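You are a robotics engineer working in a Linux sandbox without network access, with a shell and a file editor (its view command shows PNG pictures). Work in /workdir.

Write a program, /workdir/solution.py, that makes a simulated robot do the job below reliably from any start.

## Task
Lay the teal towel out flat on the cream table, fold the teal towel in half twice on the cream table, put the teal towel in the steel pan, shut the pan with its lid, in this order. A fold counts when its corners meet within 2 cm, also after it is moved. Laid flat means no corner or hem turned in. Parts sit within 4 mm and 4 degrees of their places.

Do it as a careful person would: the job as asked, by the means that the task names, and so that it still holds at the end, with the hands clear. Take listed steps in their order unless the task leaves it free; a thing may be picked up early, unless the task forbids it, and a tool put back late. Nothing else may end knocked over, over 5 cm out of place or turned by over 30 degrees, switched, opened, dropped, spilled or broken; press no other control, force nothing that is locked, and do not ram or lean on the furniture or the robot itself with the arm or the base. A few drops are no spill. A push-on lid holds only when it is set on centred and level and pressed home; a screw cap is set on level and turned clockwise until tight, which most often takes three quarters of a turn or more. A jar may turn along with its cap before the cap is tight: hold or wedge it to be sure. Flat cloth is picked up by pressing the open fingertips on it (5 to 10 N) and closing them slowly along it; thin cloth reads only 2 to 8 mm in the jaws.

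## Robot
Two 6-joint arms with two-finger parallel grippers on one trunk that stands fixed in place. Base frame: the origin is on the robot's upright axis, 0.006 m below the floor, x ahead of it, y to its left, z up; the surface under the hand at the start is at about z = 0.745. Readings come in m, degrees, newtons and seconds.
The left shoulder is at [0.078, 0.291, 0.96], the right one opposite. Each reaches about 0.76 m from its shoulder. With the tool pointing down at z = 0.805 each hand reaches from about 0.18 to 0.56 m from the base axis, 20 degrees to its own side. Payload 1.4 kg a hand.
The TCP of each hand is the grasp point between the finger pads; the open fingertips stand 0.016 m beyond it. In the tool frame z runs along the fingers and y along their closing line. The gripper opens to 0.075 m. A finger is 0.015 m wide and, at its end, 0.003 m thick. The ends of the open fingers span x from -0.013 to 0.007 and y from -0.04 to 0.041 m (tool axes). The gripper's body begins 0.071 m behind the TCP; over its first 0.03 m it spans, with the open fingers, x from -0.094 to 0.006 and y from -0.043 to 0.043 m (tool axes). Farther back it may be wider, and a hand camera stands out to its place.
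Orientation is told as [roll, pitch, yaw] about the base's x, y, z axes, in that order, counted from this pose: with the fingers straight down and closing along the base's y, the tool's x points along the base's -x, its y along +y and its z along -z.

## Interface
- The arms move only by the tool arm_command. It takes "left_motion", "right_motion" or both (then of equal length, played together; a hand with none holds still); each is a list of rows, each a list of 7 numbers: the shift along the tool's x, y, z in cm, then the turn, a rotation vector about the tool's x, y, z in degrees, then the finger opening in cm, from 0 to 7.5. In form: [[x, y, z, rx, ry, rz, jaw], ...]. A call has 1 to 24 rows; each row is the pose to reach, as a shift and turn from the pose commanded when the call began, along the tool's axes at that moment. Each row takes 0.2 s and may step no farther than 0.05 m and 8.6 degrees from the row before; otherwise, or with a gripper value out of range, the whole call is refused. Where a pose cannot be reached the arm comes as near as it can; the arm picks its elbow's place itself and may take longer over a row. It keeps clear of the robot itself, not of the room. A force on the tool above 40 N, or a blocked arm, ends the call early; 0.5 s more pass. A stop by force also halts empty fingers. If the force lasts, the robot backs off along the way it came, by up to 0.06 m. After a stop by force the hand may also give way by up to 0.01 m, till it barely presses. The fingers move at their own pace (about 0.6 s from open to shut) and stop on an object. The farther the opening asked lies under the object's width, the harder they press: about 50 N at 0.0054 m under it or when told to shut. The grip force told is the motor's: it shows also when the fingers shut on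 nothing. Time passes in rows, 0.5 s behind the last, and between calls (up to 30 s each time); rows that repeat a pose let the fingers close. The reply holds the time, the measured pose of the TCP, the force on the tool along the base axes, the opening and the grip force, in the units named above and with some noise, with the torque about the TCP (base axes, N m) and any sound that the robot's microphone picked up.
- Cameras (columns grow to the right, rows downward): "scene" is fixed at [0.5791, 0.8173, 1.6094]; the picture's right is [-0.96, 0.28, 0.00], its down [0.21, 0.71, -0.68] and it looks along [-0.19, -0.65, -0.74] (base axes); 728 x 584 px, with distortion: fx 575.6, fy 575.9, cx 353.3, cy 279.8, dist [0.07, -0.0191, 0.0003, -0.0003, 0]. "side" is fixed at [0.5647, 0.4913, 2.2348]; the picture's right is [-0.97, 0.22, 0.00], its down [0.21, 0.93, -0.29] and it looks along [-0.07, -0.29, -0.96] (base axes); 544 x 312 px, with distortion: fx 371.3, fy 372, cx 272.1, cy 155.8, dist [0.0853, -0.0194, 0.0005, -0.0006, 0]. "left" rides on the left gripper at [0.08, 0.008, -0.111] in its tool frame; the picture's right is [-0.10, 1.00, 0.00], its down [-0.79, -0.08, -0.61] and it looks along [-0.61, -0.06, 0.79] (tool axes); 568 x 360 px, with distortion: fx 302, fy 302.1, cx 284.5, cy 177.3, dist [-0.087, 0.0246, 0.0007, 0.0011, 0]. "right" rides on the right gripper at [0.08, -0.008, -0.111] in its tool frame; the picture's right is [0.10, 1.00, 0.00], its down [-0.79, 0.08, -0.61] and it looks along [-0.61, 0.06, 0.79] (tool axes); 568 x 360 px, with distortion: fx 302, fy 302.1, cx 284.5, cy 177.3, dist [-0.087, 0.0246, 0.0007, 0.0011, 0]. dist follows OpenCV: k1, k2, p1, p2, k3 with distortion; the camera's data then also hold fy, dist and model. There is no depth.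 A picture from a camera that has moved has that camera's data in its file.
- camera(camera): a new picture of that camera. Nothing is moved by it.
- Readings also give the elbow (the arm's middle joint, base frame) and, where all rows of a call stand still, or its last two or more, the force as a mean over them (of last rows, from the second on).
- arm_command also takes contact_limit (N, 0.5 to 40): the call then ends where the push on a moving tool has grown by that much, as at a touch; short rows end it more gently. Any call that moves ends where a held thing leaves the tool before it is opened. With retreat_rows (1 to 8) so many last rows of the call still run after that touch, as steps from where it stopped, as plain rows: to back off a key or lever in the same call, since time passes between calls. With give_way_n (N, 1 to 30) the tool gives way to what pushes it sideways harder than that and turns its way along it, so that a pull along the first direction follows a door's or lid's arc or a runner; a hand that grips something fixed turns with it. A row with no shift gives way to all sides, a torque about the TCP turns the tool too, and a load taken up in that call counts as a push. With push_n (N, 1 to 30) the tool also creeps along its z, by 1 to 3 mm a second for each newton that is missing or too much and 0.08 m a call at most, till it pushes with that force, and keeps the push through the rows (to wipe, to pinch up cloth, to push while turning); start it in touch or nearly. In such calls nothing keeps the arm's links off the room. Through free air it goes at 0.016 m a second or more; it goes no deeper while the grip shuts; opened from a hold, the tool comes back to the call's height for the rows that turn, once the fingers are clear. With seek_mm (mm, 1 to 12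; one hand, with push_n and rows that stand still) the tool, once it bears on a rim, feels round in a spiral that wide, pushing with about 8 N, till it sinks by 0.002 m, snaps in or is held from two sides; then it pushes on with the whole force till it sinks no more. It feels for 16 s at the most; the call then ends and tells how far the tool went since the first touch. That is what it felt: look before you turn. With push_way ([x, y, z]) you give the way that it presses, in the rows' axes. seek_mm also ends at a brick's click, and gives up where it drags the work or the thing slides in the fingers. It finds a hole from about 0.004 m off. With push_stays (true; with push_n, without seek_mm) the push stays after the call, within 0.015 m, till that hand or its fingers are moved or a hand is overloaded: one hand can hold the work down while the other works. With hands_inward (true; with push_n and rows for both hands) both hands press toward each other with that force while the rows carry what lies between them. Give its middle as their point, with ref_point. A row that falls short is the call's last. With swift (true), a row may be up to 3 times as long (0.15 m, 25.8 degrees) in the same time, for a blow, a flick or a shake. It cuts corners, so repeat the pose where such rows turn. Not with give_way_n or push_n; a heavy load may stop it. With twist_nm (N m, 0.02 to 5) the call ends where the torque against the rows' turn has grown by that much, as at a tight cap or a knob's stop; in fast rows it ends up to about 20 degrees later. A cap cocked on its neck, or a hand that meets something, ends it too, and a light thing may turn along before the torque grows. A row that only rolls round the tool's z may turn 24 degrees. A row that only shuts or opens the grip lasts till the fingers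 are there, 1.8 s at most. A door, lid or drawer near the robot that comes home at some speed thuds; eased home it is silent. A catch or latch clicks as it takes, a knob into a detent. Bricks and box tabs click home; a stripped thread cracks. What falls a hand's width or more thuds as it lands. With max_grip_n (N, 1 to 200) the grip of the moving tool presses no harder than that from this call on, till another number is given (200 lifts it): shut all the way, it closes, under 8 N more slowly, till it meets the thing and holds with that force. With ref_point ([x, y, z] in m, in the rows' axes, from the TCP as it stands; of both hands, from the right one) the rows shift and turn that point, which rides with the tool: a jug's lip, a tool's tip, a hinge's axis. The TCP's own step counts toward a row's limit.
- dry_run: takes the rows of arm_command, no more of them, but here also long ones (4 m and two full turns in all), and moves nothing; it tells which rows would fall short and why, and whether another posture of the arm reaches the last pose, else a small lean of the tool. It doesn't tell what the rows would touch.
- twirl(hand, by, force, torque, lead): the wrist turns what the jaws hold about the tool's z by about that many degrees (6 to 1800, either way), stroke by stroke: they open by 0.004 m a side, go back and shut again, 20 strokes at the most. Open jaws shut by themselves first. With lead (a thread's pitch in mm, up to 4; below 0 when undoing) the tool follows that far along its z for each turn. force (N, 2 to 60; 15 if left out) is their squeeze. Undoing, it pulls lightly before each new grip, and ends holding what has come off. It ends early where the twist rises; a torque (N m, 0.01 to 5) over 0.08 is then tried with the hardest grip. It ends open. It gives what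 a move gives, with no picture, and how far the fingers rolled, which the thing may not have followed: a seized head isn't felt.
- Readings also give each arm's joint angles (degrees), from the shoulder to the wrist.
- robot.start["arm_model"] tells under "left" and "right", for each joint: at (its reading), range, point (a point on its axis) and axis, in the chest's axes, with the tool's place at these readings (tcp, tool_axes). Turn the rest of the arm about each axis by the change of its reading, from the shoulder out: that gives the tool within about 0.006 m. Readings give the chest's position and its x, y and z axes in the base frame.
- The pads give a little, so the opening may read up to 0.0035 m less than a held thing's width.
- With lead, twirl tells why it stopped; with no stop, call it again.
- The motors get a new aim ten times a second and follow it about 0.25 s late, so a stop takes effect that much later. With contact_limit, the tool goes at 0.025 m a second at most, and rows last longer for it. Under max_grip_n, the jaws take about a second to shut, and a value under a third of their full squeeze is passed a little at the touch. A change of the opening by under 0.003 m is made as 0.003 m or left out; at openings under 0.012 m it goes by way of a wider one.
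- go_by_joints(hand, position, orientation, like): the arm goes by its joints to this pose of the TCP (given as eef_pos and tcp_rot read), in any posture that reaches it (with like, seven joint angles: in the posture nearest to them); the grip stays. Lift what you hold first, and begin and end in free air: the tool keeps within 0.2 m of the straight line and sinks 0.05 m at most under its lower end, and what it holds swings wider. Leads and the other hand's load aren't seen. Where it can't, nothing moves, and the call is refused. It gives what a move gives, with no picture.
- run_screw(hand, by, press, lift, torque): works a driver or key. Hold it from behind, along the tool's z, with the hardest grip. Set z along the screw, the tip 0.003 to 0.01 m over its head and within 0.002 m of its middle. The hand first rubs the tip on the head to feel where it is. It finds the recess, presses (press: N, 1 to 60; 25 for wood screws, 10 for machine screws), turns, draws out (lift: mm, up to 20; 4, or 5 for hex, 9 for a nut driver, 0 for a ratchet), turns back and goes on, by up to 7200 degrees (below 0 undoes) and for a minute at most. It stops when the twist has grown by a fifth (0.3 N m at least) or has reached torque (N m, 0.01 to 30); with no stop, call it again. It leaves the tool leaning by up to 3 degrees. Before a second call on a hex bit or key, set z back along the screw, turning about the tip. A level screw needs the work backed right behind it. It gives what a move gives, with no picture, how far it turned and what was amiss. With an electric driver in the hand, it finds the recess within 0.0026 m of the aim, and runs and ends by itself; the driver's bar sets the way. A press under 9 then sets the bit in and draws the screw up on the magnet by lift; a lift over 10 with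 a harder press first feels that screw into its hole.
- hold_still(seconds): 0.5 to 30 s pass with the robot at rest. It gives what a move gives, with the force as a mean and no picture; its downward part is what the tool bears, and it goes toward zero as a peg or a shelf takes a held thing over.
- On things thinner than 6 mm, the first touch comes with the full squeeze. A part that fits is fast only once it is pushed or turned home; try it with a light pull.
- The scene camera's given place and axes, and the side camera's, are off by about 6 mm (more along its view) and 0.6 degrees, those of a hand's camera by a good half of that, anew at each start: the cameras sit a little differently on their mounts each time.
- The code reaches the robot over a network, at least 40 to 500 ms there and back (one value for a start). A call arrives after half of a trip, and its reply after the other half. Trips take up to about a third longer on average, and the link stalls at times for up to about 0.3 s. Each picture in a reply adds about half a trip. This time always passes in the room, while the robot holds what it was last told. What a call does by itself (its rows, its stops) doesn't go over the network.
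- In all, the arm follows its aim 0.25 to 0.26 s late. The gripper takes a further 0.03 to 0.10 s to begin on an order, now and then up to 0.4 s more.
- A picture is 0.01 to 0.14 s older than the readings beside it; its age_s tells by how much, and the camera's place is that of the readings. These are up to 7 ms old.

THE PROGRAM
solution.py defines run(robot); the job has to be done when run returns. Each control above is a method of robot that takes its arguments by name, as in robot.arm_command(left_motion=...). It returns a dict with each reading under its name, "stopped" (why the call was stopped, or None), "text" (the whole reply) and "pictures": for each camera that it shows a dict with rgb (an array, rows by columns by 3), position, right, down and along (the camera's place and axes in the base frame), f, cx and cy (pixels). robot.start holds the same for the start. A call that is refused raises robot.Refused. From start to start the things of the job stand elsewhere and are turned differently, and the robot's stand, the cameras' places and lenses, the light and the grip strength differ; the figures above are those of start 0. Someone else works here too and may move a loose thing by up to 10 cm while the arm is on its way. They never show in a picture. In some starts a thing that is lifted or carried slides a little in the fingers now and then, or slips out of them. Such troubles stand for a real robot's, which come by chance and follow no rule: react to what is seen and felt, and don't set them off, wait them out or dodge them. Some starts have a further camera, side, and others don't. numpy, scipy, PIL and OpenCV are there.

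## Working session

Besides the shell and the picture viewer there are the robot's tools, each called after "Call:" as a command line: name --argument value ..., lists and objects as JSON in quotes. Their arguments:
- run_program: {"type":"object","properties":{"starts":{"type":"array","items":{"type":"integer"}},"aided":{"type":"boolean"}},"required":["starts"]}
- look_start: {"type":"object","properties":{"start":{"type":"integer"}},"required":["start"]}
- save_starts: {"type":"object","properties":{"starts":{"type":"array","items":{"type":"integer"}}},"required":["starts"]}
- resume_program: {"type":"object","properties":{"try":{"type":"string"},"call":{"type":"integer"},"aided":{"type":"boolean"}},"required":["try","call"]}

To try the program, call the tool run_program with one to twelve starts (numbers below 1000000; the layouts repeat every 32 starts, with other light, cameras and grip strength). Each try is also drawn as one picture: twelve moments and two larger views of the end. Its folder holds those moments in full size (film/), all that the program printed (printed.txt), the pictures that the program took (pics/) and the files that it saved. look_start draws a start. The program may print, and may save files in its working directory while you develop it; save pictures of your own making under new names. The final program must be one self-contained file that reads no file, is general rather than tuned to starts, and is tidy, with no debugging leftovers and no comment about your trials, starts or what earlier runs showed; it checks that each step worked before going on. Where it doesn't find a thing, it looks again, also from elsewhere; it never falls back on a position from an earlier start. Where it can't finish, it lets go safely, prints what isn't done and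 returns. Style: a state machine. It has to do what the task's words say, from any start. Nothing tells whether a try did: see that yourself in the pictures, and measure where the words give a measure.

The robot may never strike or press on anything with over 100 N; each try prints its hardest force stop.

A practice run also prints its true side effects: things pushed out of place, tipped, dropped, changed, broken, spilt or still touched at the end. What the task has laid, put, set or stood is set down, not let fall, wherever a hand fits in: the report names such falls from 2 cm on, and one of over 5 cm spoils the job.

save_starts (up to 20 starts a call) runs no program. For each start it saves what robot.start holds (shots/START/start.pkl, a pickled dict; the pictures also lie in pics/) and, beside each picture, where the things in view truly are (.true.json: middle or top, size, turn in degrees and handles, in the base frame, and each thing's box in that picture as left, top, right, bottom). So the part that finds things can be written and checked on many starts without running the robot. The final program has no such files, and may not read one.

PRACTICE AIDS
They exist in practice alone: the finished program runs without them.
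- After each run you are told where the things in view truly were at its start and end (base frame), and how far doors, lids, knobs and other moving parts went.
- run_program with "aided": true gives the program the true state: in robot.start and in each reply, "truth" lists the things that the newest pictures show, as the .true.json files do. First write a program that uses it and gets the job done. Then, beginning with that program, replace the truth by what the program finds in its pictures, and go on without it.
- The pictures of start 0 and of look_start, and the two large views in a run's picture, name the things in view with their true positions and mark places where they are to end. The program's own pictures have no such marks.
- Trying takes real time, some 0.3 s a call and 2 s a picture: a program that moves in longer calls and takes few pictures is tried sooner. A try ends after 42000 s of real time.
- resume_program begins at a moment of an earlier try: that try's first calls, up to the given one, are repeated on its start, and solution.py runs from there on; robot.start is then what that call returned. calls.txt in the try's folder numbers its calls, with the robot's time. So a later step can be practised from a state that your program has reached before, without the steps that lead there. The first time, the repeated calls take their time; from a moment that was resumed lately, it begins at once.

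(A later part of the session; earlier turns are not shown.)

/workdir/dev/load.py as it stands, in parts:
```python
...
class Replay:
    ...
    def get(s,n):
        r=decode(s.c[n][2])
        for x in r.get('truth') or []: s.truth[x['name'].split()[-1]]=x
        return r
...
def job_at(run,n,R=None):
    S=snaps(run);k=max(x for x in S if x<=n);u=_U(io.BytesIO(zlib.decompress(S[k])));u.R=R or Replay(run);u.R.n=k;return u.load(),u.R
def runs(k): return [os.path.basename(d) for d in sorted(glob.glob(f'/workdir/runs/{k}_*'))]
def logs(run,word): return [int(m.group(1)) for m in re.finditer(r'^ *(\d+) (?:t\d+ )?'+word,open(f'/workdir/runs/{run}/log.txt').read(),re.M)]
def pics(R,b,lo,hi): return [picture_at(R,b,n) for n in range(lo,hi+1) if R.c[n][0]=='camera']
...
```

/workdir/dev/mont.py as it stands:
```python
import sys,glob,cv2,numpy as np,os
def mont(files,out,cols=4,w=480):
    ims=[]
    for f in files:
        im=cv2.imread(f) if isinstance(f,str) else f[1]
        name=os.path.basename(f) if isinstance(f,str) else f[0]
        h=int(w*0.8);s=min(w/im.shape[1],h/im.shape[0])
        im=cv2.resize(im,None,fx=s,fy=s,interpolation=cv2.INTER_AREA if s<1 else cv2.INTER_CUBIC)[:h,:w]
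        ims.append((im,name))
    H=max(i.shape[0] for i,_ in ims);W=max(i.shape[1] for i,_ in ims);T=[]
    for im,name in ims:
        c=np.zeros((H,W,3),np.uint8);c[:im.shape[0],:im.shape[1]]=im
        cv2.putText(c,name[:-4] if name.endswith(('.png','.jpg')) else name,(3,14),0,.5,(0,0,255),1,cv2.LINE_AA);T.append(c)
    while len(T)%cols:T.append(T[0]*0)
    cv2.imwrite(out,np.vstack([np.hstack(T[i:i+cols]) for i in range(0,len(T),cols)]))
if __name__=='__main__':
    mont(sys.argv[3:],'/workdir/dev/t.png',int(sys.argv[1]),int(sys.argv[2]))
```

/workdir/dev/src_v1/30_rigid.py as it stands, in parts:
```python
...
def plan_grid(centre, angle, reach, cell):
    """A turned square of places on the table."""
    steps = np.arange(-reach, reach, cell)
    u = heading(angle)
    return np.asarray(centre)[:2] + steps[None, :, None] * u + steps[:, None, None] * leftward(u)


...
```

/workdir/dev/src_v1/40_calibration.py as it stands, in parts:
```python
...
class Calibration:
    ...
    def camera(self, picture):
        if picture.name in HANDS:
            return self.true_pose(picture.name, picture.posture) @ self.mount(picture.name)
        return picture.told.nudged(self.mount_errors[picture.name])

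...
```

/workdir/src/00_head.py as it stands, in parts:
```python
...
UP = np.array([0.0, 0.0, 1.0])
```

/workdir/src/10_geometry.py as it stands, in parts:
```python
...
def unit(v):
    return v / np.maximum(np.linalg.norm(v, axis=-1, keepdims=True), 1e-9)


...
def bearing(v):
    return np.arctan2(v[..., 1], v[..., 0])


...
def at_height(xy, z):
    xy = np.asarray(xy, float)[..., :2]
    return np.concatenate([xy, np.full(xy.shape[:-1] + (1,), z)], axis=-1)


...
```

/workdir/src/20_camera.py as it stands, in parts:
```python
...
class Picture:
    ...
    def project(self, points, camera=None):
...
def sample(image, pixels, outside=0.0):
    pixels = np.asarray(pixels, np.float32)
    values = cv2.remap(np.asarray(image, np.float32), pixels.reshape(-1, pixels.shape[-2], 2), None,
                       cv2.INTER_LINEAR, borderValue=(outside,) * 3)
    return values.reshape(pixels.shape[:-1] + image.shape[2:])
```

```bash
cd /workdir && cat dev/load.py dev/t17.py dev/log.sh dev/show.py; for s in 0 5 7 10 12 13 17 20 23 24 27 31; do echo -n "$s: "; dev/log.sh 039 $s ' hang [0-9]' | awk '{printf "%s:%s/%s ", $1,$3,$6}'; echo; done
```

```text
import glob,pickle,json,sys,time
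sys.path.insert(0,'/workdir/dev')
from mont import mont
for f in sorted(glob.glob('/workdir/src/*.py')): exec(compile(open(f).read(),f,'exec'))
np.set_printoptions(precision=3,suppress=True,linewidth=200)
SHOTS=sorted(int(f.split('/')[-1]) for f in glob.glob('/workdir/shots/*'))
def shot(s):
    d=pickle.load(open(f'/workdir/shots/{s}/start.pkl','rb'))
    t=json.load(open(f'/workdir/shots/{s}/pics/000_scene.true.json'))['things']
    return d,{x['name'].split()[-1]:x for x in t}
def rpose(d,h): return Pose(np.array(d[h+'_eef_pos']),Rotation.from_euler('xyz',d[h+'_tcp_rot'],degrees=True).as_matrix()@TOOL_DOWN)
def calls(run):
    out=[]
    with open(f'/workdir/runs/{run}/calls.pkl','rb') as f:
        while True:
            try: out.append(pickle.load(f))
            except EOFError: return out
def decode(r):
    r=dict(r);r['pictures']={k:dict(v,rgb=cv2.imdecode(v['rgb'],1)) for k,v in r['pictures'].items()};return r
class Replay:
    class Refused(Exception):pass
    def __init__(s,run):
        s.c=calls(run);s.n=0;s.truth={};s.start=s.get(0)
    def get(s,n):
        r=decode(s.c[n][2])
        for x in r.get('truth') or []: s.truth[x['name'].split()[-1]]=x
        return r
    def __getattr__(s,name):
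        def call(**kw):
            s.n+=1;assert s.c[s.n][0]==name,(s.n,name);return s.get(s.n)
        return call
def picture_at(R,b,n):
    k=n
    while 'left_eef_pos' not in R.c[k][2]:k-=1
    b.readings=R.c[k][2];R.n=n-1;p=b.look(R.c[n][1]['camera']);p.n=n;p.readings=b.readings;return p
import io,zlib,os,re
def snaps(run):
    out={}
    with open(f'/workdir/runs/{run}/snaps.pkl','rb') as f:
        while True:
            try:n,b=pickle.load(f);out[n]=b
            except EOFError:return out
class _U(pickle.Unpickler):
    def persistent_load(s,k): return s.R if k=='ROBOT' else globals()[k]
def job_at(run,n,R=None):
    S=snaps(run);k=max(x for x in S if x<=n);u=_U(io.BytesIO(zlib.decompress(S[k])));u.R=R or Replay(run);u.R.n=k;return u.load(),u.R
def runs(k): return [os.path.basename(d) for d in sorted(glob.glob(f'/workdir/runs/{k}_*'))]
def logs(run,word): return [int(m.group(1)) for m in re.finditer(r'^ *(\d+) (?:t\d+ )?'+word,open(f'/workdir/runs/{run}/log.txt').read(),re.M)]
def pics(R,b,lo,hi): return [picture_at(R,b,n) for n in range(lo,hi+1) if R.c[n][0]=='camera']
dbg=dbg_lid=dbg_shape=dbg_end=lambda *a:None
exec(open('/workdir/dev/load.py').read())
def carve(P,tip):
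    g=plan_grid(tip,0,.12,.008).reshape(-1,2)
    for drop in np.arange(.55,.15,-.005):
        teal=0;free=True
        for p in P:
            px=p.project(at_height(g,tip[2]-drop));t=sample(p.fat,px)>.5;teal=teal+t;free=free&(t|(sample(p.hidden,px,1.)>0))
        if np.sum(free&(teal>0))>=6: return drop
    return 0
out=[]
for run in runs('036')+runs('037'):
    R=None
    for n in logs(run,'hang \['):
        job,R=job_at(run,n-1,R);P=pics(R,job.body,n-1,n);tip=job.body.tip(job.holder);c=np.array(R.truth['towel']['own_corners'])
        for p in P:p.fat=cv2.dilate(p.towel,disc(2))
        e=carve(P,tip)-(tip[2]-c[:,2].min());out.append(e)
        if abs(e)>.03:print(run,n,round(e,3),end='; ')
print(len(out),np.percentile(out,[5,25,50,75,95]))
job,R=job_at('036_start5',239);p=picture_at(R,job.body,240);c=np.array(R.truth['towel']['own_corners']);k=(c[:,0]+c[:,1]).argmax()
print(sample(p.tealness,p.project(c[k]+np.linspace(-.1,1,12)[:,None]*(c.mean(0)-c[k]))))
#!/bin/bash
# compact log: log.sh RUN START [filter-out regex]
cd /workdir; echo "== $1 $2"; grep -Ev "${3:-^$}" runs/$1_start$2/log.txt | uniq | sed -E 's/, /,/g; s/^ +([0-9]+) /\x01\1 /; s/^ +/\x01/' | tr '\n' '\r' | sed 's/\r\x01/ ; /g' | tr '\r' '\n' | uniq | cut -c1-${4:-330}
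exec(open('/workdir/dev/load.py').read())
# usage: show.py cols w run:from-to[:cam] ...
ims=[]
for a in sys.argv[3:]:
    a=a.split(':');C=calls(a[0].replace('_','_start'))
    for part in a[1].split(','):
        lo,hi=(part.split('-')*2)[:2]
        for n in range(int(lo),min(int(hi)+1,len(C))):
            for k,v in C[n][2]['pictures'].items():
                if len(a)>2 and k[0] not in a[2]:continue
                im=cv2.imdecode(v['rgb'],1)[...,::-1]
                if k=='scene' and len(a)>2 and 'z' in a[2]:
                    p=Picture(k,dict(v,rgb=im[...,::-1]));lab,m=ndimage.label(p.towel)
                    if m:
                        r,c=np.nonzero(lab==np.bincount(lab.ravel())[1:].argmax()+1);w=max(130,np.ptp(c)//2+15,int(np.ptp(r)*.63)+15);h=int(w*.8)
                        im=np.pad(im,((300,300),(300,300),(0,0)));y=(r.min()+r.max())//2+300;x=(c.min()+c.max())//2+300;im=im[y-h:y+h,x-w:x+w]
                if k!='scene' and len(a)>2 and 'c' in a[2]:im=im[10:270,122:447]
                ims.append((f'{a[0]} {n}',np.ascontiguousarray(im)))
mont(ims,'/workdir/dev/t.png',int(sys.argv[1]),int(sys.argv[2]))
0: ==:0/ 0:CALIBRATE/lid 33:CLEAR_SITE/locate 52:CLEAR_SITE/site 54:INSPECT/shape 60:GRAB/held 73:TAKE_TAIL/126 126:HAND_OVER/ 130:TAKE_TAIL/154 154:STRETCH/166 166:TAKE_FLAP/170 184:LAY_OUT/190 194:INSPECT/shape 200:GRAB/held 213:TAKE_TAIL/236 236:HAND_OVER/ 240:TAKE_TAIL/261 261:STRETCH/266 266:HAND_OVER/ 270:TAKE_TAIL/FAILED TAKE_TAIL::towel/it 284:RECOVER/ 291:CLEAR_SITE/site 293:INSPECT/shape 301:GRAB/held 317:TAKE_TAIL/FAILED TAKE_TAIL::towel/ 332:RECOVER/ 339:CLEAR_SITE/site 341:INSPECT/shape 351:GRAB/held 368:TAKE_TAIL/392 392:HAND_OVER/ 396:TAKE_TAIL/418 418:STRETCH/431 431:TAKE_FLAP/435 450:LAY_OUT/456 460:INSPECT/shape 466:FOLD_ONCE/ 496:INSPECT/shape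 502:FOLD_AGAIN/V 531:INSPECT/shape 535:GRAB/held 547:TAKE_TAIL/571 571:STRETCH/577 577:HAND_OVER/ 581:TAKE_TAIL/603 603:STRETCH/615 615:TAKE_FLAP/619 634:LAY_OUT/641 645:INSPECT/shape 651:SMOOTH/ 655:INSPECT/shape 661:FOLD_ONCE/ 692:INSPECT/shape 698:FOLD_AGAIN/V 726:at/ real:cpu/ 
5: ==:5/ 0:CALIBRATE/lid 32:CLEAR_SITE/locate 51:CLEAR_SITE/site 53:INSPECT/shape 59:GRAB/held 71:TAKE_TAIL/FAILED TAKE_TAIL::towel/it 86:RECOVER/ 94:CLEAR_SITE/site 96:INSPECT/shape 102:GRAB/held 117:TAKE_TAIL/FAILED TAKE_TAIL::towel/ 132:RECOVER/ 141:CLEAR_SITE/site 143:INSPECT/shape 149:GRAB/held 161:TAKE_TAIL/187 187:STRETCH/193 193:HAND_OVER/ 197:TAKE_TAIL/220 220:STRETCH/230 230:TAKE_FLAP/234 248:LAY_OUT/256 260:INSPECT/shape 266:FOLD_ONCE/ 293:INSPECT/shape 299:FOLD_AGAIN/V 328:INSPECT/shape 332:GRAB/held 344:TAKE_TAIL/370 370:STRETCH/377 377:HAND_OVER/ 381:TAKE_TAIL/FAILED TAKE_TAIL::towel/it 395:RECOVER/ 404:CLEAR_SITE/site 406:INSPECT/shape 412:GRAB/held 424:TAKE_TAIL/FAILED TAKE_TAIL::towel/it 439:RECOVER/STOP 447:CLEAR_SITE/site 449:INSPECT/shape 455:GRAB/held 470:TAKE_TAIL/492 492:STRETCH/505 505:TAKE_FLAP/509 523:LAY_OUT/529 533:INSPECT/shape 539:FOLD_ONCE/ 567:INSPECT/shape 573:FOLD_AGAIN/V 601:INSPECT/shape 607:STOW/locate 629:CHECK_PAN/locate 631:FETCH_LID/locate 651:FETCH_LID/locate 653:SHUT_PAN/locate 688:CHECK_LID/LID real:cpu/ 
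7: ==:7/ 0:CALIBRATE/lid 31:CLEAR_SITE/locate 50:CLEAR_SITE/site 52:INSPECT/shape 58:GRAB/held 71:TAKE_TAIL/FAILED TAKE_TAIL::towel/ 86:RECOVER/ 94:CLEAR_SITE/at CLEAR_SITE::arm/up 94:RECOVER/ 100:CLEAR_SITE/site 103:INSPECT/shape 109:GRAB/held 145:TAKE_TAIL/FAILED TAKE_TAIL::towel/it 160:RECOVER/ 167:CLEAR_SITE/site 169:INSPECT/shape 175:GRAB/held 188:TAKE_TAIL/FAILED TAKE_TAIL::towel/it 214:RECOVER/ 222:CLEAR_SITE/site 224:INSPECT/shape 230:GRAB/held 243:TAKE_TAIL/266 266:HAND_OVER/ 270:TAKE_TAIL/FAILED TAKE_TAIL::towel/it 284:RECOVER/ 291:CLEAR_SITE/site 293:INSPECT/shape 299:GRAB/held 312:TAKE_TAIL/336 336:STRETCH/345 345:HAND_OVER/ 349:TAKE_TAIL/FAILED TAKE_TAIL::towel/it 363:RECOVER/ 371:CLEAR_SITE/site 373:INSPECT/shape 379:GRAB/held 395:TAKE_TAIL/417 417:STRETCH/425 425:HAND_OVER/ 429:TAKE_TAIL/459 459:STRETCH/467 467:HAND_OVER/ 471:TAKE_TAIL/FAILED TAKE_TAIL::towel/it 485:RECOVER/ 493:CLEAR_SITE/site 495:INSPECT/shape 501:GRAB/held 515:TAKE_TAIL/FAILED TAKE_TAIL::towel/ 530:RECOVER/ 538:CLEAR_SITE/site 540:INSPECT/shape 546:GRAB/held 558:TAKE_TAIL/FAILED TAKE_TAIL::towel/it 573:RECOVER/ 581:CLEAR_SITE/site 584:INSPECT/shape 590:GRAB/held 603:TAKE_TAIL/628 628:HAND_OVER/ 632:TAKE_TAIL/655 655:STRETCH/FAILED STRETCH::arm/up 656:RECOVER/STOP 663:CLEAR_SITE/site 665:INSPECT/shape 671:GRAB/held 684:TAKE_TAIL/FAILED TAKE_TAIL::towel/ 699:RECOVER/STOP 708:CLEAR_SITE/site 710:INSPECT/shape 716:GRAB/held 728:TAKE_TAIL/FAILED TAKE_TAIL::towel/it 743:RECOVER/ 751:CLEAR_SITE/site 753:INSPECT/shape 759:at/ real:cpu/ 
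10: ==:10/ 0:CALIBRATE/lid 31:CLEAR_SITE/locate 50:CLEAR_SITE/site 52:INSPECT/shape 58:GRAB/held 71:TAKE_TAIL/STOP 118:HAND_OVER/ 122:TAKE_TAIL/143 143:STRETCH/155 155:TAKE_FLAP/159 172:LAY_OUT/179 183:INSPECT/shape 189:SMOOTH/ 193:INSPECT/shape 199:FOLD_ONCE/ 230:INSPECT/shape 236:FOLD_AGAIN/V 265:INSPECT/shape 269:GRAB/held 281:TAKE_TAIL/317 317:HAND_OVER/ 321:TAKE_TAIL/FAILED TAKE_TAIL::towel/it 335:RECOVER/ 342:CLEAR_SITE/site 344:INSPECT/shape 352:GRAB/held 364:TAKE_TAIL/FAILED TAKE_TAIL::towel/ 379:RECOVER/ 386:CLEAR_SITE/site 388:INSPECT/shape 394:GRAB/held 407:TAKE_TAIL/429 429:HAND_OVER/ 433:TAKE_TAIL/454 454:STRETCH/462 462:HAND_OVER/ 466:TAKE_TAIL/487 487:STRETCH/500 500:TAKE_FLAP/504 518:LAY_OUT/523 527:INSPECT/shape 533:TAKE_HEM/557 571:LAY_OUT/577 581:INSPECT/shape 587:SMOOTH/ 591:INSPECT/shape 597:FOLD_ONCE/ 627:INSPECT/shape 633:FOLD_AGAIN/V 661:INSPECT/shape 667:STOW/locate 689:CHECK_PAN/locate 691:FETCH_LID/locate 712:FETCH_LID/locate 714:SHUT_PAN/locate 748:CHECK_LID/LID real:cpu/ 
12: ==:12/ 0:CALIBRATE/lid 31:CLEAR_SITE/locate 50:CLEAR_SITE/site 52:INSPECT/shape 58:GRAB/held 71:TAKE_TAIL/STOP 116:HAND_OVER/ 120:TAKE_TAIL/141 141:STRETCH/152 152:TAKE_FLAP/156 174:LAY_OUT/178 182:INSPECT/shape 190:SMOOTH/ 194:INSPECT/shape 202:TAKE_HEM/held 252:LAY_OUT/259 263:INSPECT/shape 271:FOLD_ONCE/ 302:INSPECT/shape 308:FOLD_AGAIN/V 337:INSPECT/shape 341:GRAB/held 353:TAKE_TAIL/377 377:STRETCH/FAILED STRETCH::arm/up 378:RECOVER/ 385:CLEAR_SITE/site 387:INSPECT/shape 393:GRAB/held 406:TAKE_TAIL/429 429:STRETCH/443 443:TAKE_FLAP/447 461:LAY_OUT/468 472:INSPECT/shape 480:SMOOTH/ 484:INSPECT/shape 492:FOLD_ONCE/ 522:INSPECT/shape 528:FOLD_AGAIN/V 558:INSPECT/shape 562:GRAB/held 574:TAKE_TAIL/597 597:HAND_OVER/ 601:TAKE_TAIL/624 624:STRETCH/637 637:TAKE_FLAP/641 658:LAY_OUT/662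 666:INSPECT/shape 674:FOLD_ONCE/ 704:INSPECT/shape 710:GRAB/held 724:TAKE_TAIL/747 747:STRETCH/761 761:TAKE_FLAP/765 780:LAY_OUT/787 791:INSPECT/shape 799:SMOOTH/ 803:INSPECT/shape 811:FOLD_ONCE/ 841:INSPECT/shape 847:FOLD_AGAIN/V 875:INSPECT/shape 881:STOW/locate 903:CHECK_PAN/locate 905:FETCH_LID/locate 926:at/ real:cpu/ 
13: ==:13/ 0:CALIBRATE/lid 32:CLEAR_SITE/locate 51:CLEAR_SITE/site 53:INSPECT/shape 59:GRAB/held 72:TAKE_TAIL/FAILED TAKE_TAIL::towel/it 87:RECOVER/ 95:CLEAR_SITE/site 97:INSPECT/shape 105:GRAB/held 128:TAKE_TAIL/150 150:HAND_OVER/ 154:TAKE_TAIL/178 178:STRETCH/187 187:HAND_OVER/ 191:TAKE_TAIL/FAILED TAKE_TAIL::towel/it 205:RECOVER/ 212:CLEAR_SITE/site 214:INSPECT/shape 222:GRAB/held 235:TAKE_TAIL/258 258:HAND_OVER/ 262:TAKE_TAIL/STOP 315:STRETCH/326 326:TAKE_FLAP/330 345:LAY_OUT/351 355:INSPECT/shape 365:SMOOTH/ 369:INSPECT/shape 377:TAKE_HEM/held 400:LAY_OUT/407 411:INSPECT/shape 421:FOLD_ONCE/ 451:INSPECT/shape 459:GRAB/held 472:TAKE_TAIL/STOP 509:STRETCH/522 522:TAKE_FLAP/526 541:LAY_OUT/547 551:INSPECT/shape 561:FOLD_ONCE/ 591:INSPECT/shape 601:FOLD_AGAIN/V 630:INSPECT/locate 636:GRAB/held 649:TAKE_TAIL/677 677:STRETCH/684 684:HAND_OVER/ 688:TAKE_TAIL/711 711:STRETCH/724 724:TAKE_FLAP/728 742:LAY_OUT/748 752:INSPECT/shape 762:FOLD_ONCE/ 792:INSPECT/shape 802:FOLD_AGAIN/V 832:at/ real:cpu/ 
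17: ==:17/ 0:CALIBRATE/lid 31:CLEAR_SITE/locate 50:CLEAR_SITE/site 52:INSPECT/shape 58:GRAB/held 71:TAKE_TAIL/STOP 105:HAND_OVER/STOP HAND_OVER::slipped/the 106:RECOVER/ 114:CLEAR_SITE/site 116:INSPECT/shape 122:GRAB/held 134:TAKE_TAIL/158 158:STRETCH/171 171:TAKE_FLAP/175 190:LAY_OUT/196 200:INSPECT/shape 206:FOLD_ONCE/ 238:INSPECT/shape 244:FOLD_AGAIN/V 272:INSPECT/shape 278:GRAB/held 290:TAKE_TAIL/FAILED TAKE_TAIL::towel/it 317:RECOVER/STOP 325:CLEAR_SITE/site 327:INSPECT/shape 339:GRAB/held 352:TAKE_TAIL/FAILED TAKE_TAIL::towel/it 367:RECOVER/ 376:CLEAR_SITE/site 378:INSPECT/shape 384:GRAB/held 396:TAKE_TAIL/420 420:HAND_OVER/ 424:TAKE_TAIL/445 445:STRETCH/455 455:TAKE_FLAP/459 476:LAY_OUT/480 484:INSPECT/shape 490:GRAB/held 514:TAKE_TAIL/FAILED TAKE_TAIL::towel/it 529:RECOVER/ 537:CLEAR_SITE/site 539:INSPECT/shape 545:GRAB/held 557:TAKE_TAIL/581 581:HAND_OVER/ 585:TAKE_TAIL/FAILED TAKE_TAIL::towel/it 599:RECOVER/ 606:CLEAR_SITE/site 608:INSPECT/shape 614:GRAB/held 628:TAKE_TAIL/651 651:HAND_OVER/ 655:TAKE_TAIL/FAILED TAKE_TAIL::towel/it 669:RECOVER/ 677:CLEAR_SITE/site 679:INSPECT/shape 685:GRAB/held 699:TAKE_TAIL/733 733:HAND_OVER/ 737:TAKE_TAIL/760 760:STRETCH/773 773:TAKE_FLAP/777 793:LAY_OUT/798 802:INSPECT/shape 808:FOLD_ONCE/ 849:at/ real:cpu/ 
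20: ==:20/ 0:CALIBRATE/lid 33:CLEAR_SITE/locate 52:CLEAR_SITE/site 54:INSPECT/shape 60:GRAB/held 73:TAKE_TAIL/101 101:HAND_OVER/ 105:TAKE_TAIL/FAILED TAKE_TAIL::towel/it 119:RECOVER/ 126:CLEAR_SITE/site 128:INSPECT/shape 134:GRAB/held 147:TAKE_TAIL/FAILED TAKE_TAIL::towel/it 162:RECOVER/ 169:CLEAR_SITE/site 171:INSPECT/shape 177:GRAB/held 189:TAKE_TAIL/FAILED TAKE_TAIL::towel/it 204:RECOVER/ 211:CLEAR_SITE/site 213:INSPECT/shape 219:GRAB/held 231:TAKE_TAIL/253 253:HAND_OVER/ 257:TAKE_TAIL/280 280:STRETCH/293 293:TAKE_FLAP/297 312:LAY_OUT/318 322:INSPECT/shape 330:SMOOTH/ 334:INSPECT/shape 342:FOLD_ONCE/ 375:INSPECT/shape 382:FOLD_AGAIN/V FOLD_AGAIN::towel/of 382:RECOVER/ 388:INSPECT/shape 394:FOLD_AGAIN/V FOLD_AGAIN::towel/of 394:RECOVER/ 400:INSPECT/shape 406:FOLD_AGAIN/V FOLD_AGAIN::towel/of 406:RECOVER/ 412:INSPECT/shape 418:FOLD_AGAIN/V FOLD_AGAIN::towel/of 418:RECOVER/ 424:INSPECT/shape 430:FOLD_AGAIN/V FOLD_AGAIN::towel/of 430:RECOVER/ 436:INSPECT/shape 442:FOLD_AGAIN/V FOLD_AGAIN::towel/of 442:RECOVER/ 448:INSPECT/shape 454:FOLD_AGAIN/V FOLD_AGAIN::towel/of 454:RECOVER/ 460:INSPECT/shape 466:FOLD_AGAIN/V FOLD_AGAIN::towel/of 466:RECOVER/ 472:INSPECT/shape 478:FOLD_AGAIN/V FOLD_AGAIN::towel/of 478:RECOVER/ 484:INSPECT/shape 490:FOLD_AGAIN/V FOLD_AGAIN::towel/of 490:RECOVER/ 496:INSPECT/shape 502:FOLD_AGAIN/V FOLD_AGAIN::towel/of 502:RECOVER/ 508:INSPECT/shape 514:FOLD_AGAIN/V FOLD_AGAIN::towel/of 514:RECOVER/ 520:INSPECT/shape 526:FOLD_AGAIN/V FOLD_AGAIN::towel/of 526:RECOVER/ 532:INSPECT/shape 538:FOLD_AGAIN/V FOLD_AGAIN::towel/of 538:RECOVER/ 544:INSPECT/shape 550:FOLD_AGAIN/V FOLD_AGAIN::towel/of 550:RECOVER/ 556:INSPECT/shape 562:FOLD_AGAIN/V FOLD_AGAIN::towel/of 562:RECOVER/ 568:INSPECT/shape 574:FOLD_AGAIN/V FOLD_AGAIN::towel/of 574:RECOVER/ 580:INSPECT/shape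 586:FOLD_AGAIN/V FOLD_AGAIN::towel/of 586:RECOVER/ 592:INSPECT/shape 598:FOLD_AGAIN/V FOLD_AGAIN::towel/of 598:RECOVER/ 604:INSPECT/shape 610:FOLD_AGAIN/V FOLD_AGAIN::towel/of 610:RECOVER/ 616:INSPECT/shape 622:at/ real:cpu/ 
23: ==:23/ 0:CALIBRATE/lid 31:CLEAR_SITE/locate 50:CLEAR_SITE/site 52:INSPECT/shape 58:GRAB/held 70:TAKE_TAIL/92 92:HAND_OVER/ 96:TAKE_TAIL/120 120:STRETCH/133 133:TAKE_FLAP/137 151:LAY_OUT/156 160:INSPECT/shape 166:TAKE_HEM/held 189:LAY_OUT/195 199:INSPECT/shape 205:SMOOTH/ 209:INSPECT/shape 215:FOLD_ONCE/ 245:INSPECT/shape 251:FOLD_AGAIN/V 280:INSPECT/shape 284:GRAB/held 296:TAKE_TAIL/318 318:HAND_OVER/ 322:TAKE_TAIL/348 348:STRETCH/361 361:TAKE_FLAP/365 392:LAY_OUT/398 402:INSPECT/shape 408:SMOOTH/ 412:INSPECT/shape 418:FOLD_ONCE/ 445:INSPECT/shape 451:FOLD_AGAIN/V 479:INSPECT/shape 485:GRAB/held 497:TAKE_TAIL/531 531:HAND_OVER/ 535:TAKE_TAIL/FAILED TAKE_TAIL::towel/it 549:RECOVER/ 559:CLEAR_SITE/site 561:INSPECT/shape 567:GRAB/held 579:TAKE_TAIL/601 601:HAND_OVER/ 605:TAKE_TAIL/632 632:STRETCH/646 646:TAKE_FLAP/650 664:LAY_OUT/671 675:INSPECT/shape 681:FOLD_ONCE/ 710:INSPECT/shape 716:FOLD_AGAIN/V 744:INSPECT/shape 750:STOW/locate 772:CHECK_PAN/locate 774:FETCH_LID/locate FETCH_LID::slipped/the 788:RECOVER/ 794:INSPECT/shape 800:STOW/locate STOW::hand/way 803:RECOVER/ 809:INSPECT/shape 815:at/ real:cpu/ 
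24: ==:24/ 0:CALIBRATE/lid 32:CLEAR_SITE/locate 51:CLEAR_SITE/site 53:INSPECT/shape 59:GRAB/held 73:TAKE_TAIL/95 95:HAND_OVER/ 99:TAKE_TAIL/120 120:STRETCH/134 134:TAKE_FLAP/138 154:LAY_OUT/161 165:INSPECT/shape 171:FOLD_ONCE/ 199:INSPECT/shape 205:FOLD_AGAIN/V 235:INSPECT/shape 239:GRAB/held 251:TAKE_TAIL/FAILED TAKE_TAIL::towel/ 262:RECOVER/ 270:CLEAR_SITE/site 272:INSPECT/shape 278:GRAB/held 290:TAKE_TAIL/FAILED TAKE_TAIL::towel/ 305:RECOVER/ 313:CLEAR_SITE/site 315:INSPECT/shape 321:GRAB/held 338:TAKE_TAIL/STOP TAKE_TAIL::towel/ 364:RECOVER/ 373:CLEAR_SITE/site 375:INSPECT/shape 381:GRAB/held 406:TAKE_TAIL/FAILED TAKE_TAIL::towel/it 421:RECOVER/ 429:CLEAR_SITE/site 431:INSPECT/shape 437:GRAB/held 449:TAKE_TAIL/472 472:HAND_OVER/ 476:TAKE_TAIL/FAILED TAKE_TAIL::towel/it 490:RECOVER/ 499:CLEAR_SITE/site 501:INSPECT/shape 507:GRAB/held 519:TAKE_TAIL/FAILED TAKE_TAIL::towel/ 534:RECOVER/ 543:CLEAR_SITE/at CLEAR_SITE::towel/ 545:RECOVER/ 551:CLEAR_SITE/at CLEAR_SITE::towel/ 553:RECOVER/ 559:CLEAR_SITE/at CLEAR_SITE::towel/ 561:RECOVER/ 567:CLEAR_SITE/at CLEAR_SITE::towel/ 569:RECOVER/ 575:CLEAR_SITE/at CLEAR_SITE::towel/ 577:RECOVER/ 583:CLEAR_SITE/at CLEAR_SITE::towel/ 585:RECOVER/ 591:CLEAR_SITE/at CLEAR_SITE::towel/ 593:RECOVER/ 599:CLEAR_SITE/at CLEAR_SITE::towel/ 601:RECOVER/ 607:CLEAR_SITE/at CLEAR_SITE::towel/ 609:RECOVER/ 615:CLEAR_SITE/at CLEAR_SITE::towel/ 617:RECOVER/ 623:CLEAR_SITE/at CLEAR_SITE::towel/ 625:RECOVER/ 631:CLEAR_SITE/at CLEAR_SITE::towel/ 633:RECOVER/ 639:CLEAR_SITE/at CLEAR_SITE::towel/ 641:RECOVER/ 647:CLEAR_SITE/at CLEAR_SITE::towel/ 649:RECOVER/ 655:CLEAR_SITE/at CLEAR_SITE::towel/ 657:RECOVER/ 663:CLEAR_SITE/at CLEAR_SITE::towel/ 665:RECOVER/ 671:CLEAR_SITE/at CLEAR_SITE::towel/ 673:RECOVER/ 679:CLEAR_SITE/at CLEAR_SITE::towel/ 681:RECOVER/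 687:CLEAR_SITE/at CLEAR_SITE::towel/ 689:RECOVER/ 695:CLEAR_SITE/at CLEAR_SITE::towel/ 697:RECOVER/ 703:CLEAR_SITE/at CLEAR_SITE::towel/ 705:RECOVER/ 711:CLEAR_SITE/at CLEAR_SITE::towel/ 713:RECOVER/ 719:CLEAR_SITE/at CLEAR_SITE::towel/ 721:RECOVER/ real:cpu/ 
27: ==:27/ 0:CALIBRATE/lid 31:CLEAR_SITE/locate 50:CLEAR_SITE/site 52:INSPECT/shape 58:GRAB/held 71:TAKE_TAIL/94 94:HAND_OVER/ 98:TAKE_TAIL/120 120:STRETCH/134 134:TAKE_FLAP/138 155:LAY_OUT/160 164:INSPECT/shape 170:SMOOTH/ 174:INSPECT/shape 180:FOLD_ONCE/ 211:INSPECT/shape 217:FOLD_AGAIN/V 245:INSPECT/shape 251:GRAB/held 263:TAKE_TAIL/287 287:STRETCH/295 295:HAND_OVER/ 299:TAKE_TAIL/FAILED TAKE_TAIL::towel/it 313:RECOVER/ 320:CLEAR_SITE/site 322:INSPECT/shape 330:GRAB/held 342:TAKE_TAIL/STOP 374:HAND_OVER/ 378:TAKE_TAIL/401 401:STRETCH/408 408:HAND_OVER/ 412:TAKE_TAIL/FAILED TAKE_TAIL::towel/it 426:RECOVER/ 433:CLEAR_SITE/site 435:INSPECT/shape 443:GRAB/held 455:TAKE_TAIL/FAILED TAKE_TAIL::towel/ 470:RECOVER/ 478:CLEAR_SITE/site 480:INSPECT/shape 488:GRAB/held 510:TAKE_TAIL/FAILED TAKE_TAIL::towel/ 525:RECOVER/ 532:CLEAR_SITE/site 534:INSPECT/shape 540:GRAB/held 555:TAKE_TAIL/FAILED TAKE_TAIL::towel/it 570:RECOVER/ 577:CLEAR_SITE/site 579:INSPECT/shape 587:GRAB/held 600:TAKE_TAIL/FAILED TAKE_TAIL::towel/ 627:RECOVER/ 636:CLEAR_SITE/site 638:INSPECT/shape 644:GRAB/held 656:TAKE_TAIL/FAILED TAKE_TAIL::towel/ 671:RECOVER/ 680:CLEAR_SITE/at CLEAR_SITE::towel/ 682:RECOVER/ 688:CLEAR_SITE/at CLEAR_SITE::towel/ 690:RECOVER/ 696:CLEAR_SITE/at CLEAR_SITE::towel/ 698:RECOVER/ 704:CLEAR_SITE/at CLEAR_SITE::towel/ 706:RECOVER/ 712:CLEAR_SITE/at CLEAR_SITE::towel/ 714:RECOVER/ 720:CLEAR_SITE/at CLEAR_SITE::towel/ 722:RECOVER/ 728:CLEAR_SITE/at CLEAR_SITE::towel/ 730:RECOVER/ 736:CLEAR_SITE/at CLEAR_SITE::towel/ 738:RECOVER/ 744:CLEAR_SITE/at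 CLEAR_SITE::towel/ 746:RECOVER/ 752:CLEAR_SITE/at CLEAR_SITE::towel/ 754:RECOVER/ 760:CLEAR_SITE/at CLEAR_SITE::towel/ 762:RECOVER/ 768:CLEAR_SITE/at CLEAR_SITE::towel/ 770:RECOVER/ 776:CLEAR_SITE/at CLEAR_SITE::towel/ 778:RECOVER/ 784:CLEAR_SITE/at CLEAR_SITE::towel/ 786:RECOVER/ 792:CLEAR_SITE/at CLEAR_SITE::towel/ 794:RECOVER/ 800:CLEAR_SITE/at CLEAR_SITE::towel/ 802:RECOVER/ 808:CLEAR_SITE/at CLEAR_SITE::towel/ 810:RECOVER/ 816:at/ real:cpu/ 
31: ==:31/ 0:CALIBRATE/lid 31:CLEAR_SITE/locate 50:CLEAR_SITE/site 52:INSPECT/shape 58:GRAB/held 71:TAKE_TAIL/FAILED TAKE_TAIL::towel/it 90:RECOVER/ 99:CLEAR_SITE/site 101:INSPECT/shape 107:GRAB/held 119:TAKE_TAIL/143 143:STRETCH/156 156:TAKE_FLAP/160 174:LAY_OUT/179 183:INSPECT/shape 189:SMOOTH/ 193:INSPECT/shape 199:TAKE_HEM/held 220:LAY_OUT/226 230:INSPECT/shape 236:FOLD_ONCE/ 264:INSPECT/shape 270:GRAB/281 292:TAKE_TAIL/320 320:STRETCH/334 334:TAKE_FLAP/338 352:LAY_OUT/359 363:INSPECT/shape 369:FOLD_ONCE/ 399:INSPECT/shape 405:FOLD_AGAIN/V 433:INSPECT/shape 439:GRAB/held 451:TAKE_TAIL/FAILED TAKE_TAIL::towel/it 466:RECOVER/STOP 474:CLEAR_SITE/site 476:INSPECT/shape 482:GRAB/held 494:TAKE_TAIL/520 520:STRETCH/526 526:HAND_OVER/ 530:TAKE_TAIL/FAILED TAKE_TAIL::towel/it 544:RECOVER/ 551:CLEAR_SITE/site 553:INSPECT/shape 559:GRAB/held 572:TAKE_TAIL/FAILED TAKE_TAIL::towel/it 587:RECOVER/ 594:CLEAR_SITE/site 596:INSPECT/shape 602:GRAB/held 614:TAKE_TAIL/FAILED TAKE_TAIL::towel/it 629:RECOVER/ 636:CLEAR_SITE/site 638:INSPECT/shape 644:GRAB/held 656:TAKE_TAIL/FAILED TAKE_TAIL::towel/it 683:at/ real:cpu/ 
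```

```bash
cd /workdir && nproc && cat > dev/t21.py <<'E'
exec(open('/workdir/dev/load.py').read())
from multiprocessing import Pool
def one(run):
    R=None;out=[]
    for n in logs(run,'hang \d'):
        job,R=job_at(run,n-1,R);P=pics(R,job.body,n-1,n);tip=job.body.tip(job.holder);c=np.array(R.truth['towel']['own_corners'])
        for p in P: p.towel;[p.__dict__.pop(k,None) for k in('smooth','tealness')]
        out.append((run,n,job.holder,job.tails,P,tip,c))
    return out
with Pool(4) as p: D=sum(p.map(one,runs('039')),[])
pickle.dump(D,open('/tmp/hang.pkl','wb'));print(len(D))
E
python3 dev/t21.py
cat > dev/t22.py <<'E'
exec(open('/workdir/dev/load.py').read())
D=pickle.load(open('/tmp/hang.pkl','rb'))
def carve(P,tip,mode):
    g=plan_grid(tip,0,.12,.008)
    for drop in np.arange(.52,.15,-.005):
        px=[p.project(at_height(g,tip[2]-drop)) for p in P]
        teal=np.array([sample(p.towel,w)>0 for p,w in zip(P,px)]);hid=np.array([sample(p.hidden,w,1.)>0 for p,w in zip(P,px)])
        ok=[teal.any(0)&(teal|hid).all(0),teal.all(0),teal[1]&(teal|hid)[0]][mode]
        if ok.sum()>=4: return drop
    return 0
for m in range(3):
    e=np.array([carve(P,tip,m)-(tip[2]-c[:,2].min()) for _,_,_,_,P,tip,c in D]);print(m,np.percentile(e,[0,2,5,25,50,75,95,98,100]),(abs(e)>.03).sum())
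    if m==0: bad=np.nonzero(abs(e)>.05)[0]
ims=[]
for i in bad[::len(bad)//4][:4]:
    run,n,h,t,P,tip,c=D[i]
    for p in P:
        im=p.rgb.copy();im[p.hidden>0]=im[p.hidden>0]//2+[100,0,0]
        for z in np.arange(0,.53,.1):cv2.circle(im,p.project(tip-UP*z).astype(int).tolist(),3,(255,255,0),-1)
        ims.append((f'{run} {n}',im[...,::-1].copy()))
mont(ims,'/workdir/dev/t.png',4,400)
print([(t,int(1000*(tip[2]-c[:,2].min()))) for _,_,_,t,P,tip,c in D if t][:70])
E
python3 dev/t22.py
```

```text
2
115/workdir/dev/t21.py:5: SyntaxWarning: invalid escape sequence '\d'
  for n in logs(run,'hang \d'):
Traceback (most recent call last):
  File "/workdir/dev/t22.py", line 12, in <module>
    e=np.array([carve(P,tip,m)-(tip[2]-c[:,2].min()) for _,_,_,_,P,tip,c in D]);print(m,np.percentile(e,[0,2,5,25,50,75,95,98,100]),(abs(e)>.03).sum())
                ~~~~~^^^^^^^^^
  File "/workdir/dev/t22.py", line 8, in carve
    ok=[teal.any(0)&(teal|hid).all(0),teal.all(0),teal[1]&(teal|hid)[0]][mode]
                                                  ~~~~^^^
IndexError: index 1 is out of bounds for axis 0 with size 1
```

View /workdir/dev/t.png

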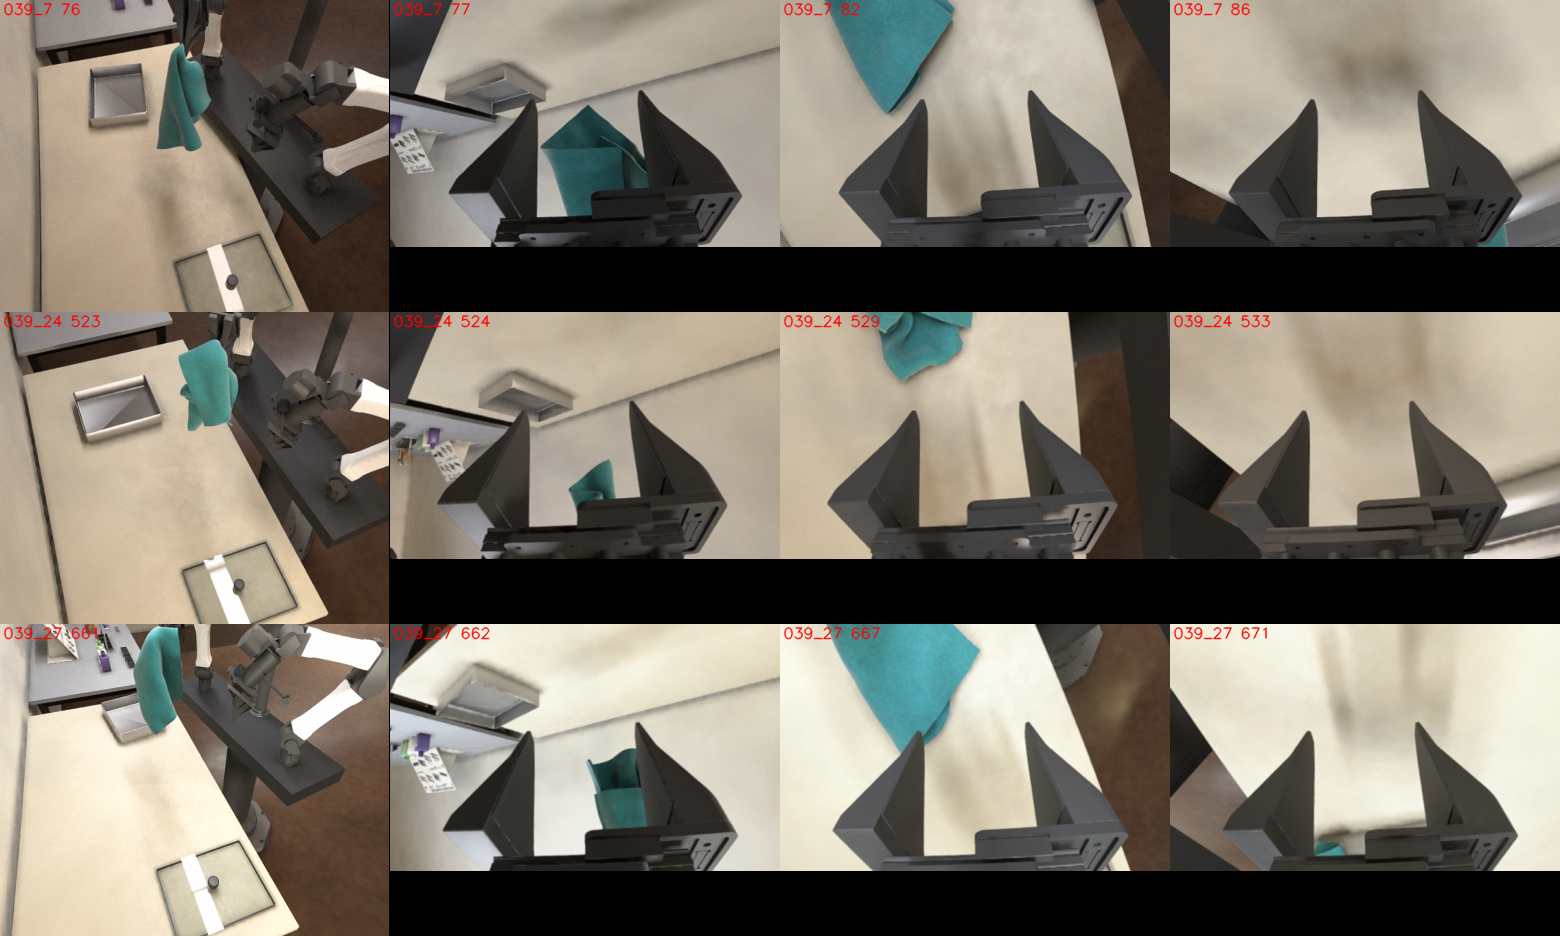

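```bash
cd /workdir && sed -i "s#^D=pickle.load(open('/tmp/hang.pkl','rb'))#D=pickle.load(open('/tmp/hang.pkl','rb'));print([(d[0],d[1]) for d in D if len(d[4])!=2][:5],sum(len(d[4])!=2 for d in D));D=[d for d in D if len(d[4])==2]#" dev/t22.py && python3 dev/t22.py; grep -m3 'hang ' runs/039_start7/log.txt; sed -n 74,80p runs/039_start7/calls.txt | cut -c1-100
```

```text
[('039_start24', 344), ('039_start24', 412), ('039_start24', 455), ('039_start24', 481), ('039_start24', 525)] 20
0 [-0.031 -0.028 -0.015  0.006  0.036  0.085  0.171  0.218  0.265] 55
1 [-0.235 -0.131 -0.04  -0.021 -0.009  0.01   0.042  0.05   0.091] 22
2 [-0.164 -0.065 -0.039 -0.018 -0.007  0.013  0.066  0.084  0.102] 24
[(1, 456), (1, 436), (2, 419), (1, 431), (1, 509), (1, 456), (1, 406), (1, 396), (2, 415), (1, 459), (1, 510), (1, 439), (2, 403), (1, 437), (1, 514), (1, 404), (1, 403), (1, 458), (1, 440), (1, 485), (1, 439), (1, 427), (1, 416), (1, 470), (1, 444), (1, 512), (1, 516), (1, 462), (1, 414), (2, 425), (1, 475), (1, 489), (1, 496)]
     77 hang 370 [-40, 44, 345]
     151 hang 370 [-42, 36, 374]
     194 hang 520 [38, -31, 342]
74 119.4 s arm_command
75 121.0 s hold_still
76 121.1 s camera
77 121.3 s camera
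78 123.8 s arm_command
79 129.2 s arm_command
80 131.4 s arm_command
```

View /workdir/dev/t.png

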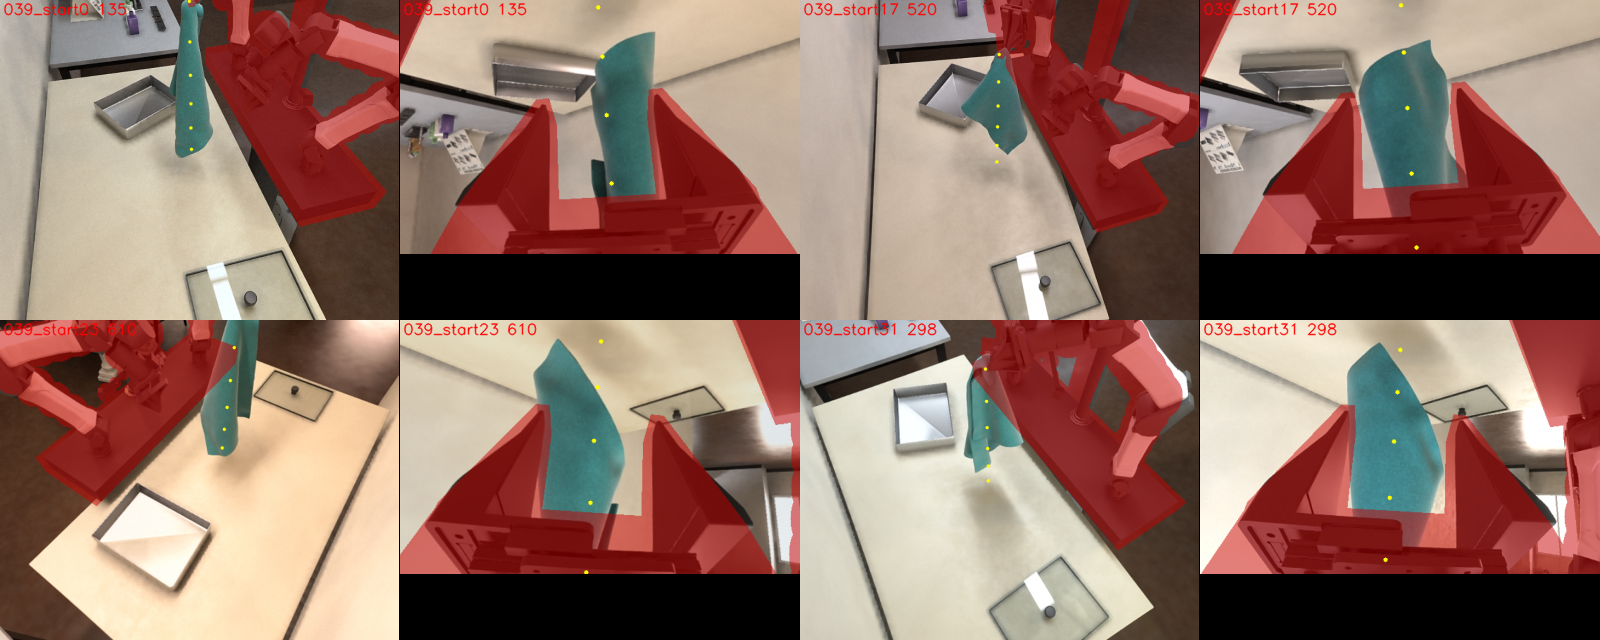

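```bash
cd /workdir && sed -n 341,346p runs/039_start24/calls.txt | cut -c1-100; grep -A4 '^338 ' runs/039_start24/log.txt | cut -c1-150; diff <(grep -A22 'def hanging_length' dev/src_v1/80_job.py) /dev/null | cut -c1-170 | head -20
```

```text
341 663.9 s hold_still
342 664.2 s camera
343 664.6 s camera
344 667.1 s arm_command
345 672.7 s arm_command
346 675.3 s arm_command
338 t652 TAKE_TAIL [7.0]
     344 hang 300 [-81, 66, 291]
   STOP 359 row 3 (right hand): the held thing left the tool
   FAILED at 364 __init__:603 < hover:1239 < pinch_tip:1345 < pinch_lone_tip:1355 < take_tail:1739
TAKE_TAIL: the towel wasn't seen
1,23d0
<     def hanging_length(self, hand):
<         """How far the towel hangs down from a hand."""
<         tip, lengths, weights = self.body.tip(hand), [], []
<         for name in ("scene", OTHER[hand]):
<             picture = self.body.look(name)
<             pixels = np.vstack([np.argwhere(picture.towel)[:, ::-1], [0, 0]])
<             rays, eye = picture.rays(pixels), picture.camera.p
<             offsets = eye - tip + rays * (rays[:, :2] @ (tip - eye)[:2] / np.sum(rays[:, :2] ** 2, axis=1))[:, None]
<             drops = np.where((length(offsets[:, :2]) < 0.1) & (offsets[:, 2] > -0.6), -offsets[:, 2], 0)
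<             if np.sum(drops > 0) > 200:
<                 lowest = np.argsort(drops)[-10]
<                 lengths.append(drops[lowest])
<                 weights.append(1.02 - sample(cv2.dilate(picture.hidden, disc(4)), pixels[[lowest]])[0])
<         dbg("hang", np.array(lengths), np.array(weights), tip - true_corners()[true_corners()[:, 2].argmin()])
<         if not lengths:
<             raise StepFailed("the towel doesn't hang from the hand")
<         return np.clip(np.average(lengths, weights=weights), 0.25, 0.51)
< 
<     # ---- states: getting ready
```

```bash
cd /workdir && cat > dev/t22.py <<'E'
exec(open('/workdir/dev/load.py').read())
D=[d for d in pickle.load(open('/tmp/hang.pkl','rb')) if len(d[4])==2]
def carve(P,tip,near):
    g=plan_grid(tip,bearing(tip-P[1].camera.p),.12,.008);depth=(g-tip[:2])@unit((tip-P[1].camera.p)[:2])
    for drop in np.arange(.52,.15,-.005):
        teal=[sample(p.towel,p.project(at_height(g,tip[2]-drop)))>0 for p in P]
        ok=teal[1]&(teal[0]&(depth<near[1])|(np.abs(depth+near[0])<.01))
        if ok.sum()>=4: return drop
    return 0
for m in ((0,1),(.03,1),(.06,1),(.03,.06),(.0,.04),(0,-1)):
    e=np.array([carve(P,tip,m)-(tip[2]-c[:,2].min()) for _,_,_,_,P,tip,c in D]);print(m,np.percentile(e,[0,2,5,25,50,75,95,98,100]),(abs(e)>.03).sum())
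R=Replay('039_start5');[R.get(n) for n in range(len(R.c)-8,len(R.c))];print(R.truth['towel'],R.truth['lid'],R.truth['pan'])
E
python3 dev/t22.py; python3 dev/show.py 4 400 039_10:714-760
```

```text
(0, 1) [-0.164 -0.061 -0.037 -0.012  0.001  0.023  0.062  0.082  0.091] 28
(0.03, 1) [-0.164 -0.065 -0.037 -0.018 -0.002  0.012  0.043  0.082  0.091] 21
(0.06, 1) [-0.164 -0.065 -0.039 -0.02  -0.008  0.01   0.043  0.057  0.091] 24
(0.03, 0.06) [-0.164 -0.065 -0.041 -0.02  -0.007  0.011  0.042  0.056  0.089] 20
(0.0, 0.04) [-0.164 -0.061 -0.043 -0.017 -0.006  0.022  0.047  0.064  0.089] 28
(0, -1) [-0.164 -0.064 -0.05  -0.025 -0.007  0.019  0.046  0.064  0.089] 33
{'name': 'teal towel', 'centre': [0.394, -0.379, 0.759], 'corners': [[0.278, -0.31, 0.754], [0.296, -0.456, 0.763], [0.504, -0.444, 0.76], [0.49, -0.297, 0.75]], 'top_z': 0.777, 'own_corners': [[0.296, -0.456, 0.763], [0.292, -0.449, 0.755], [0.296, -0.446, 0.75], [0.304, -0.453, 0.77]], 'lies_open': 0.26} {'name': 'clear pan lid', 'centre': [0.371, -0.375, 0.815], 'size': [0.23, 0.3, 0.04], 'yaw': 96.0, 'tilt': 0, 'foot_top_z': [0.795, 0.835]} {'name': 'steel pan', 'centre': [0.372, -0.375, 0.773], 'size': [0.226, 0.296, 0.06], 'yaw': -84.0, 'tilt': 0, 'foot_top_z': [0.743, 0.803]}
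```

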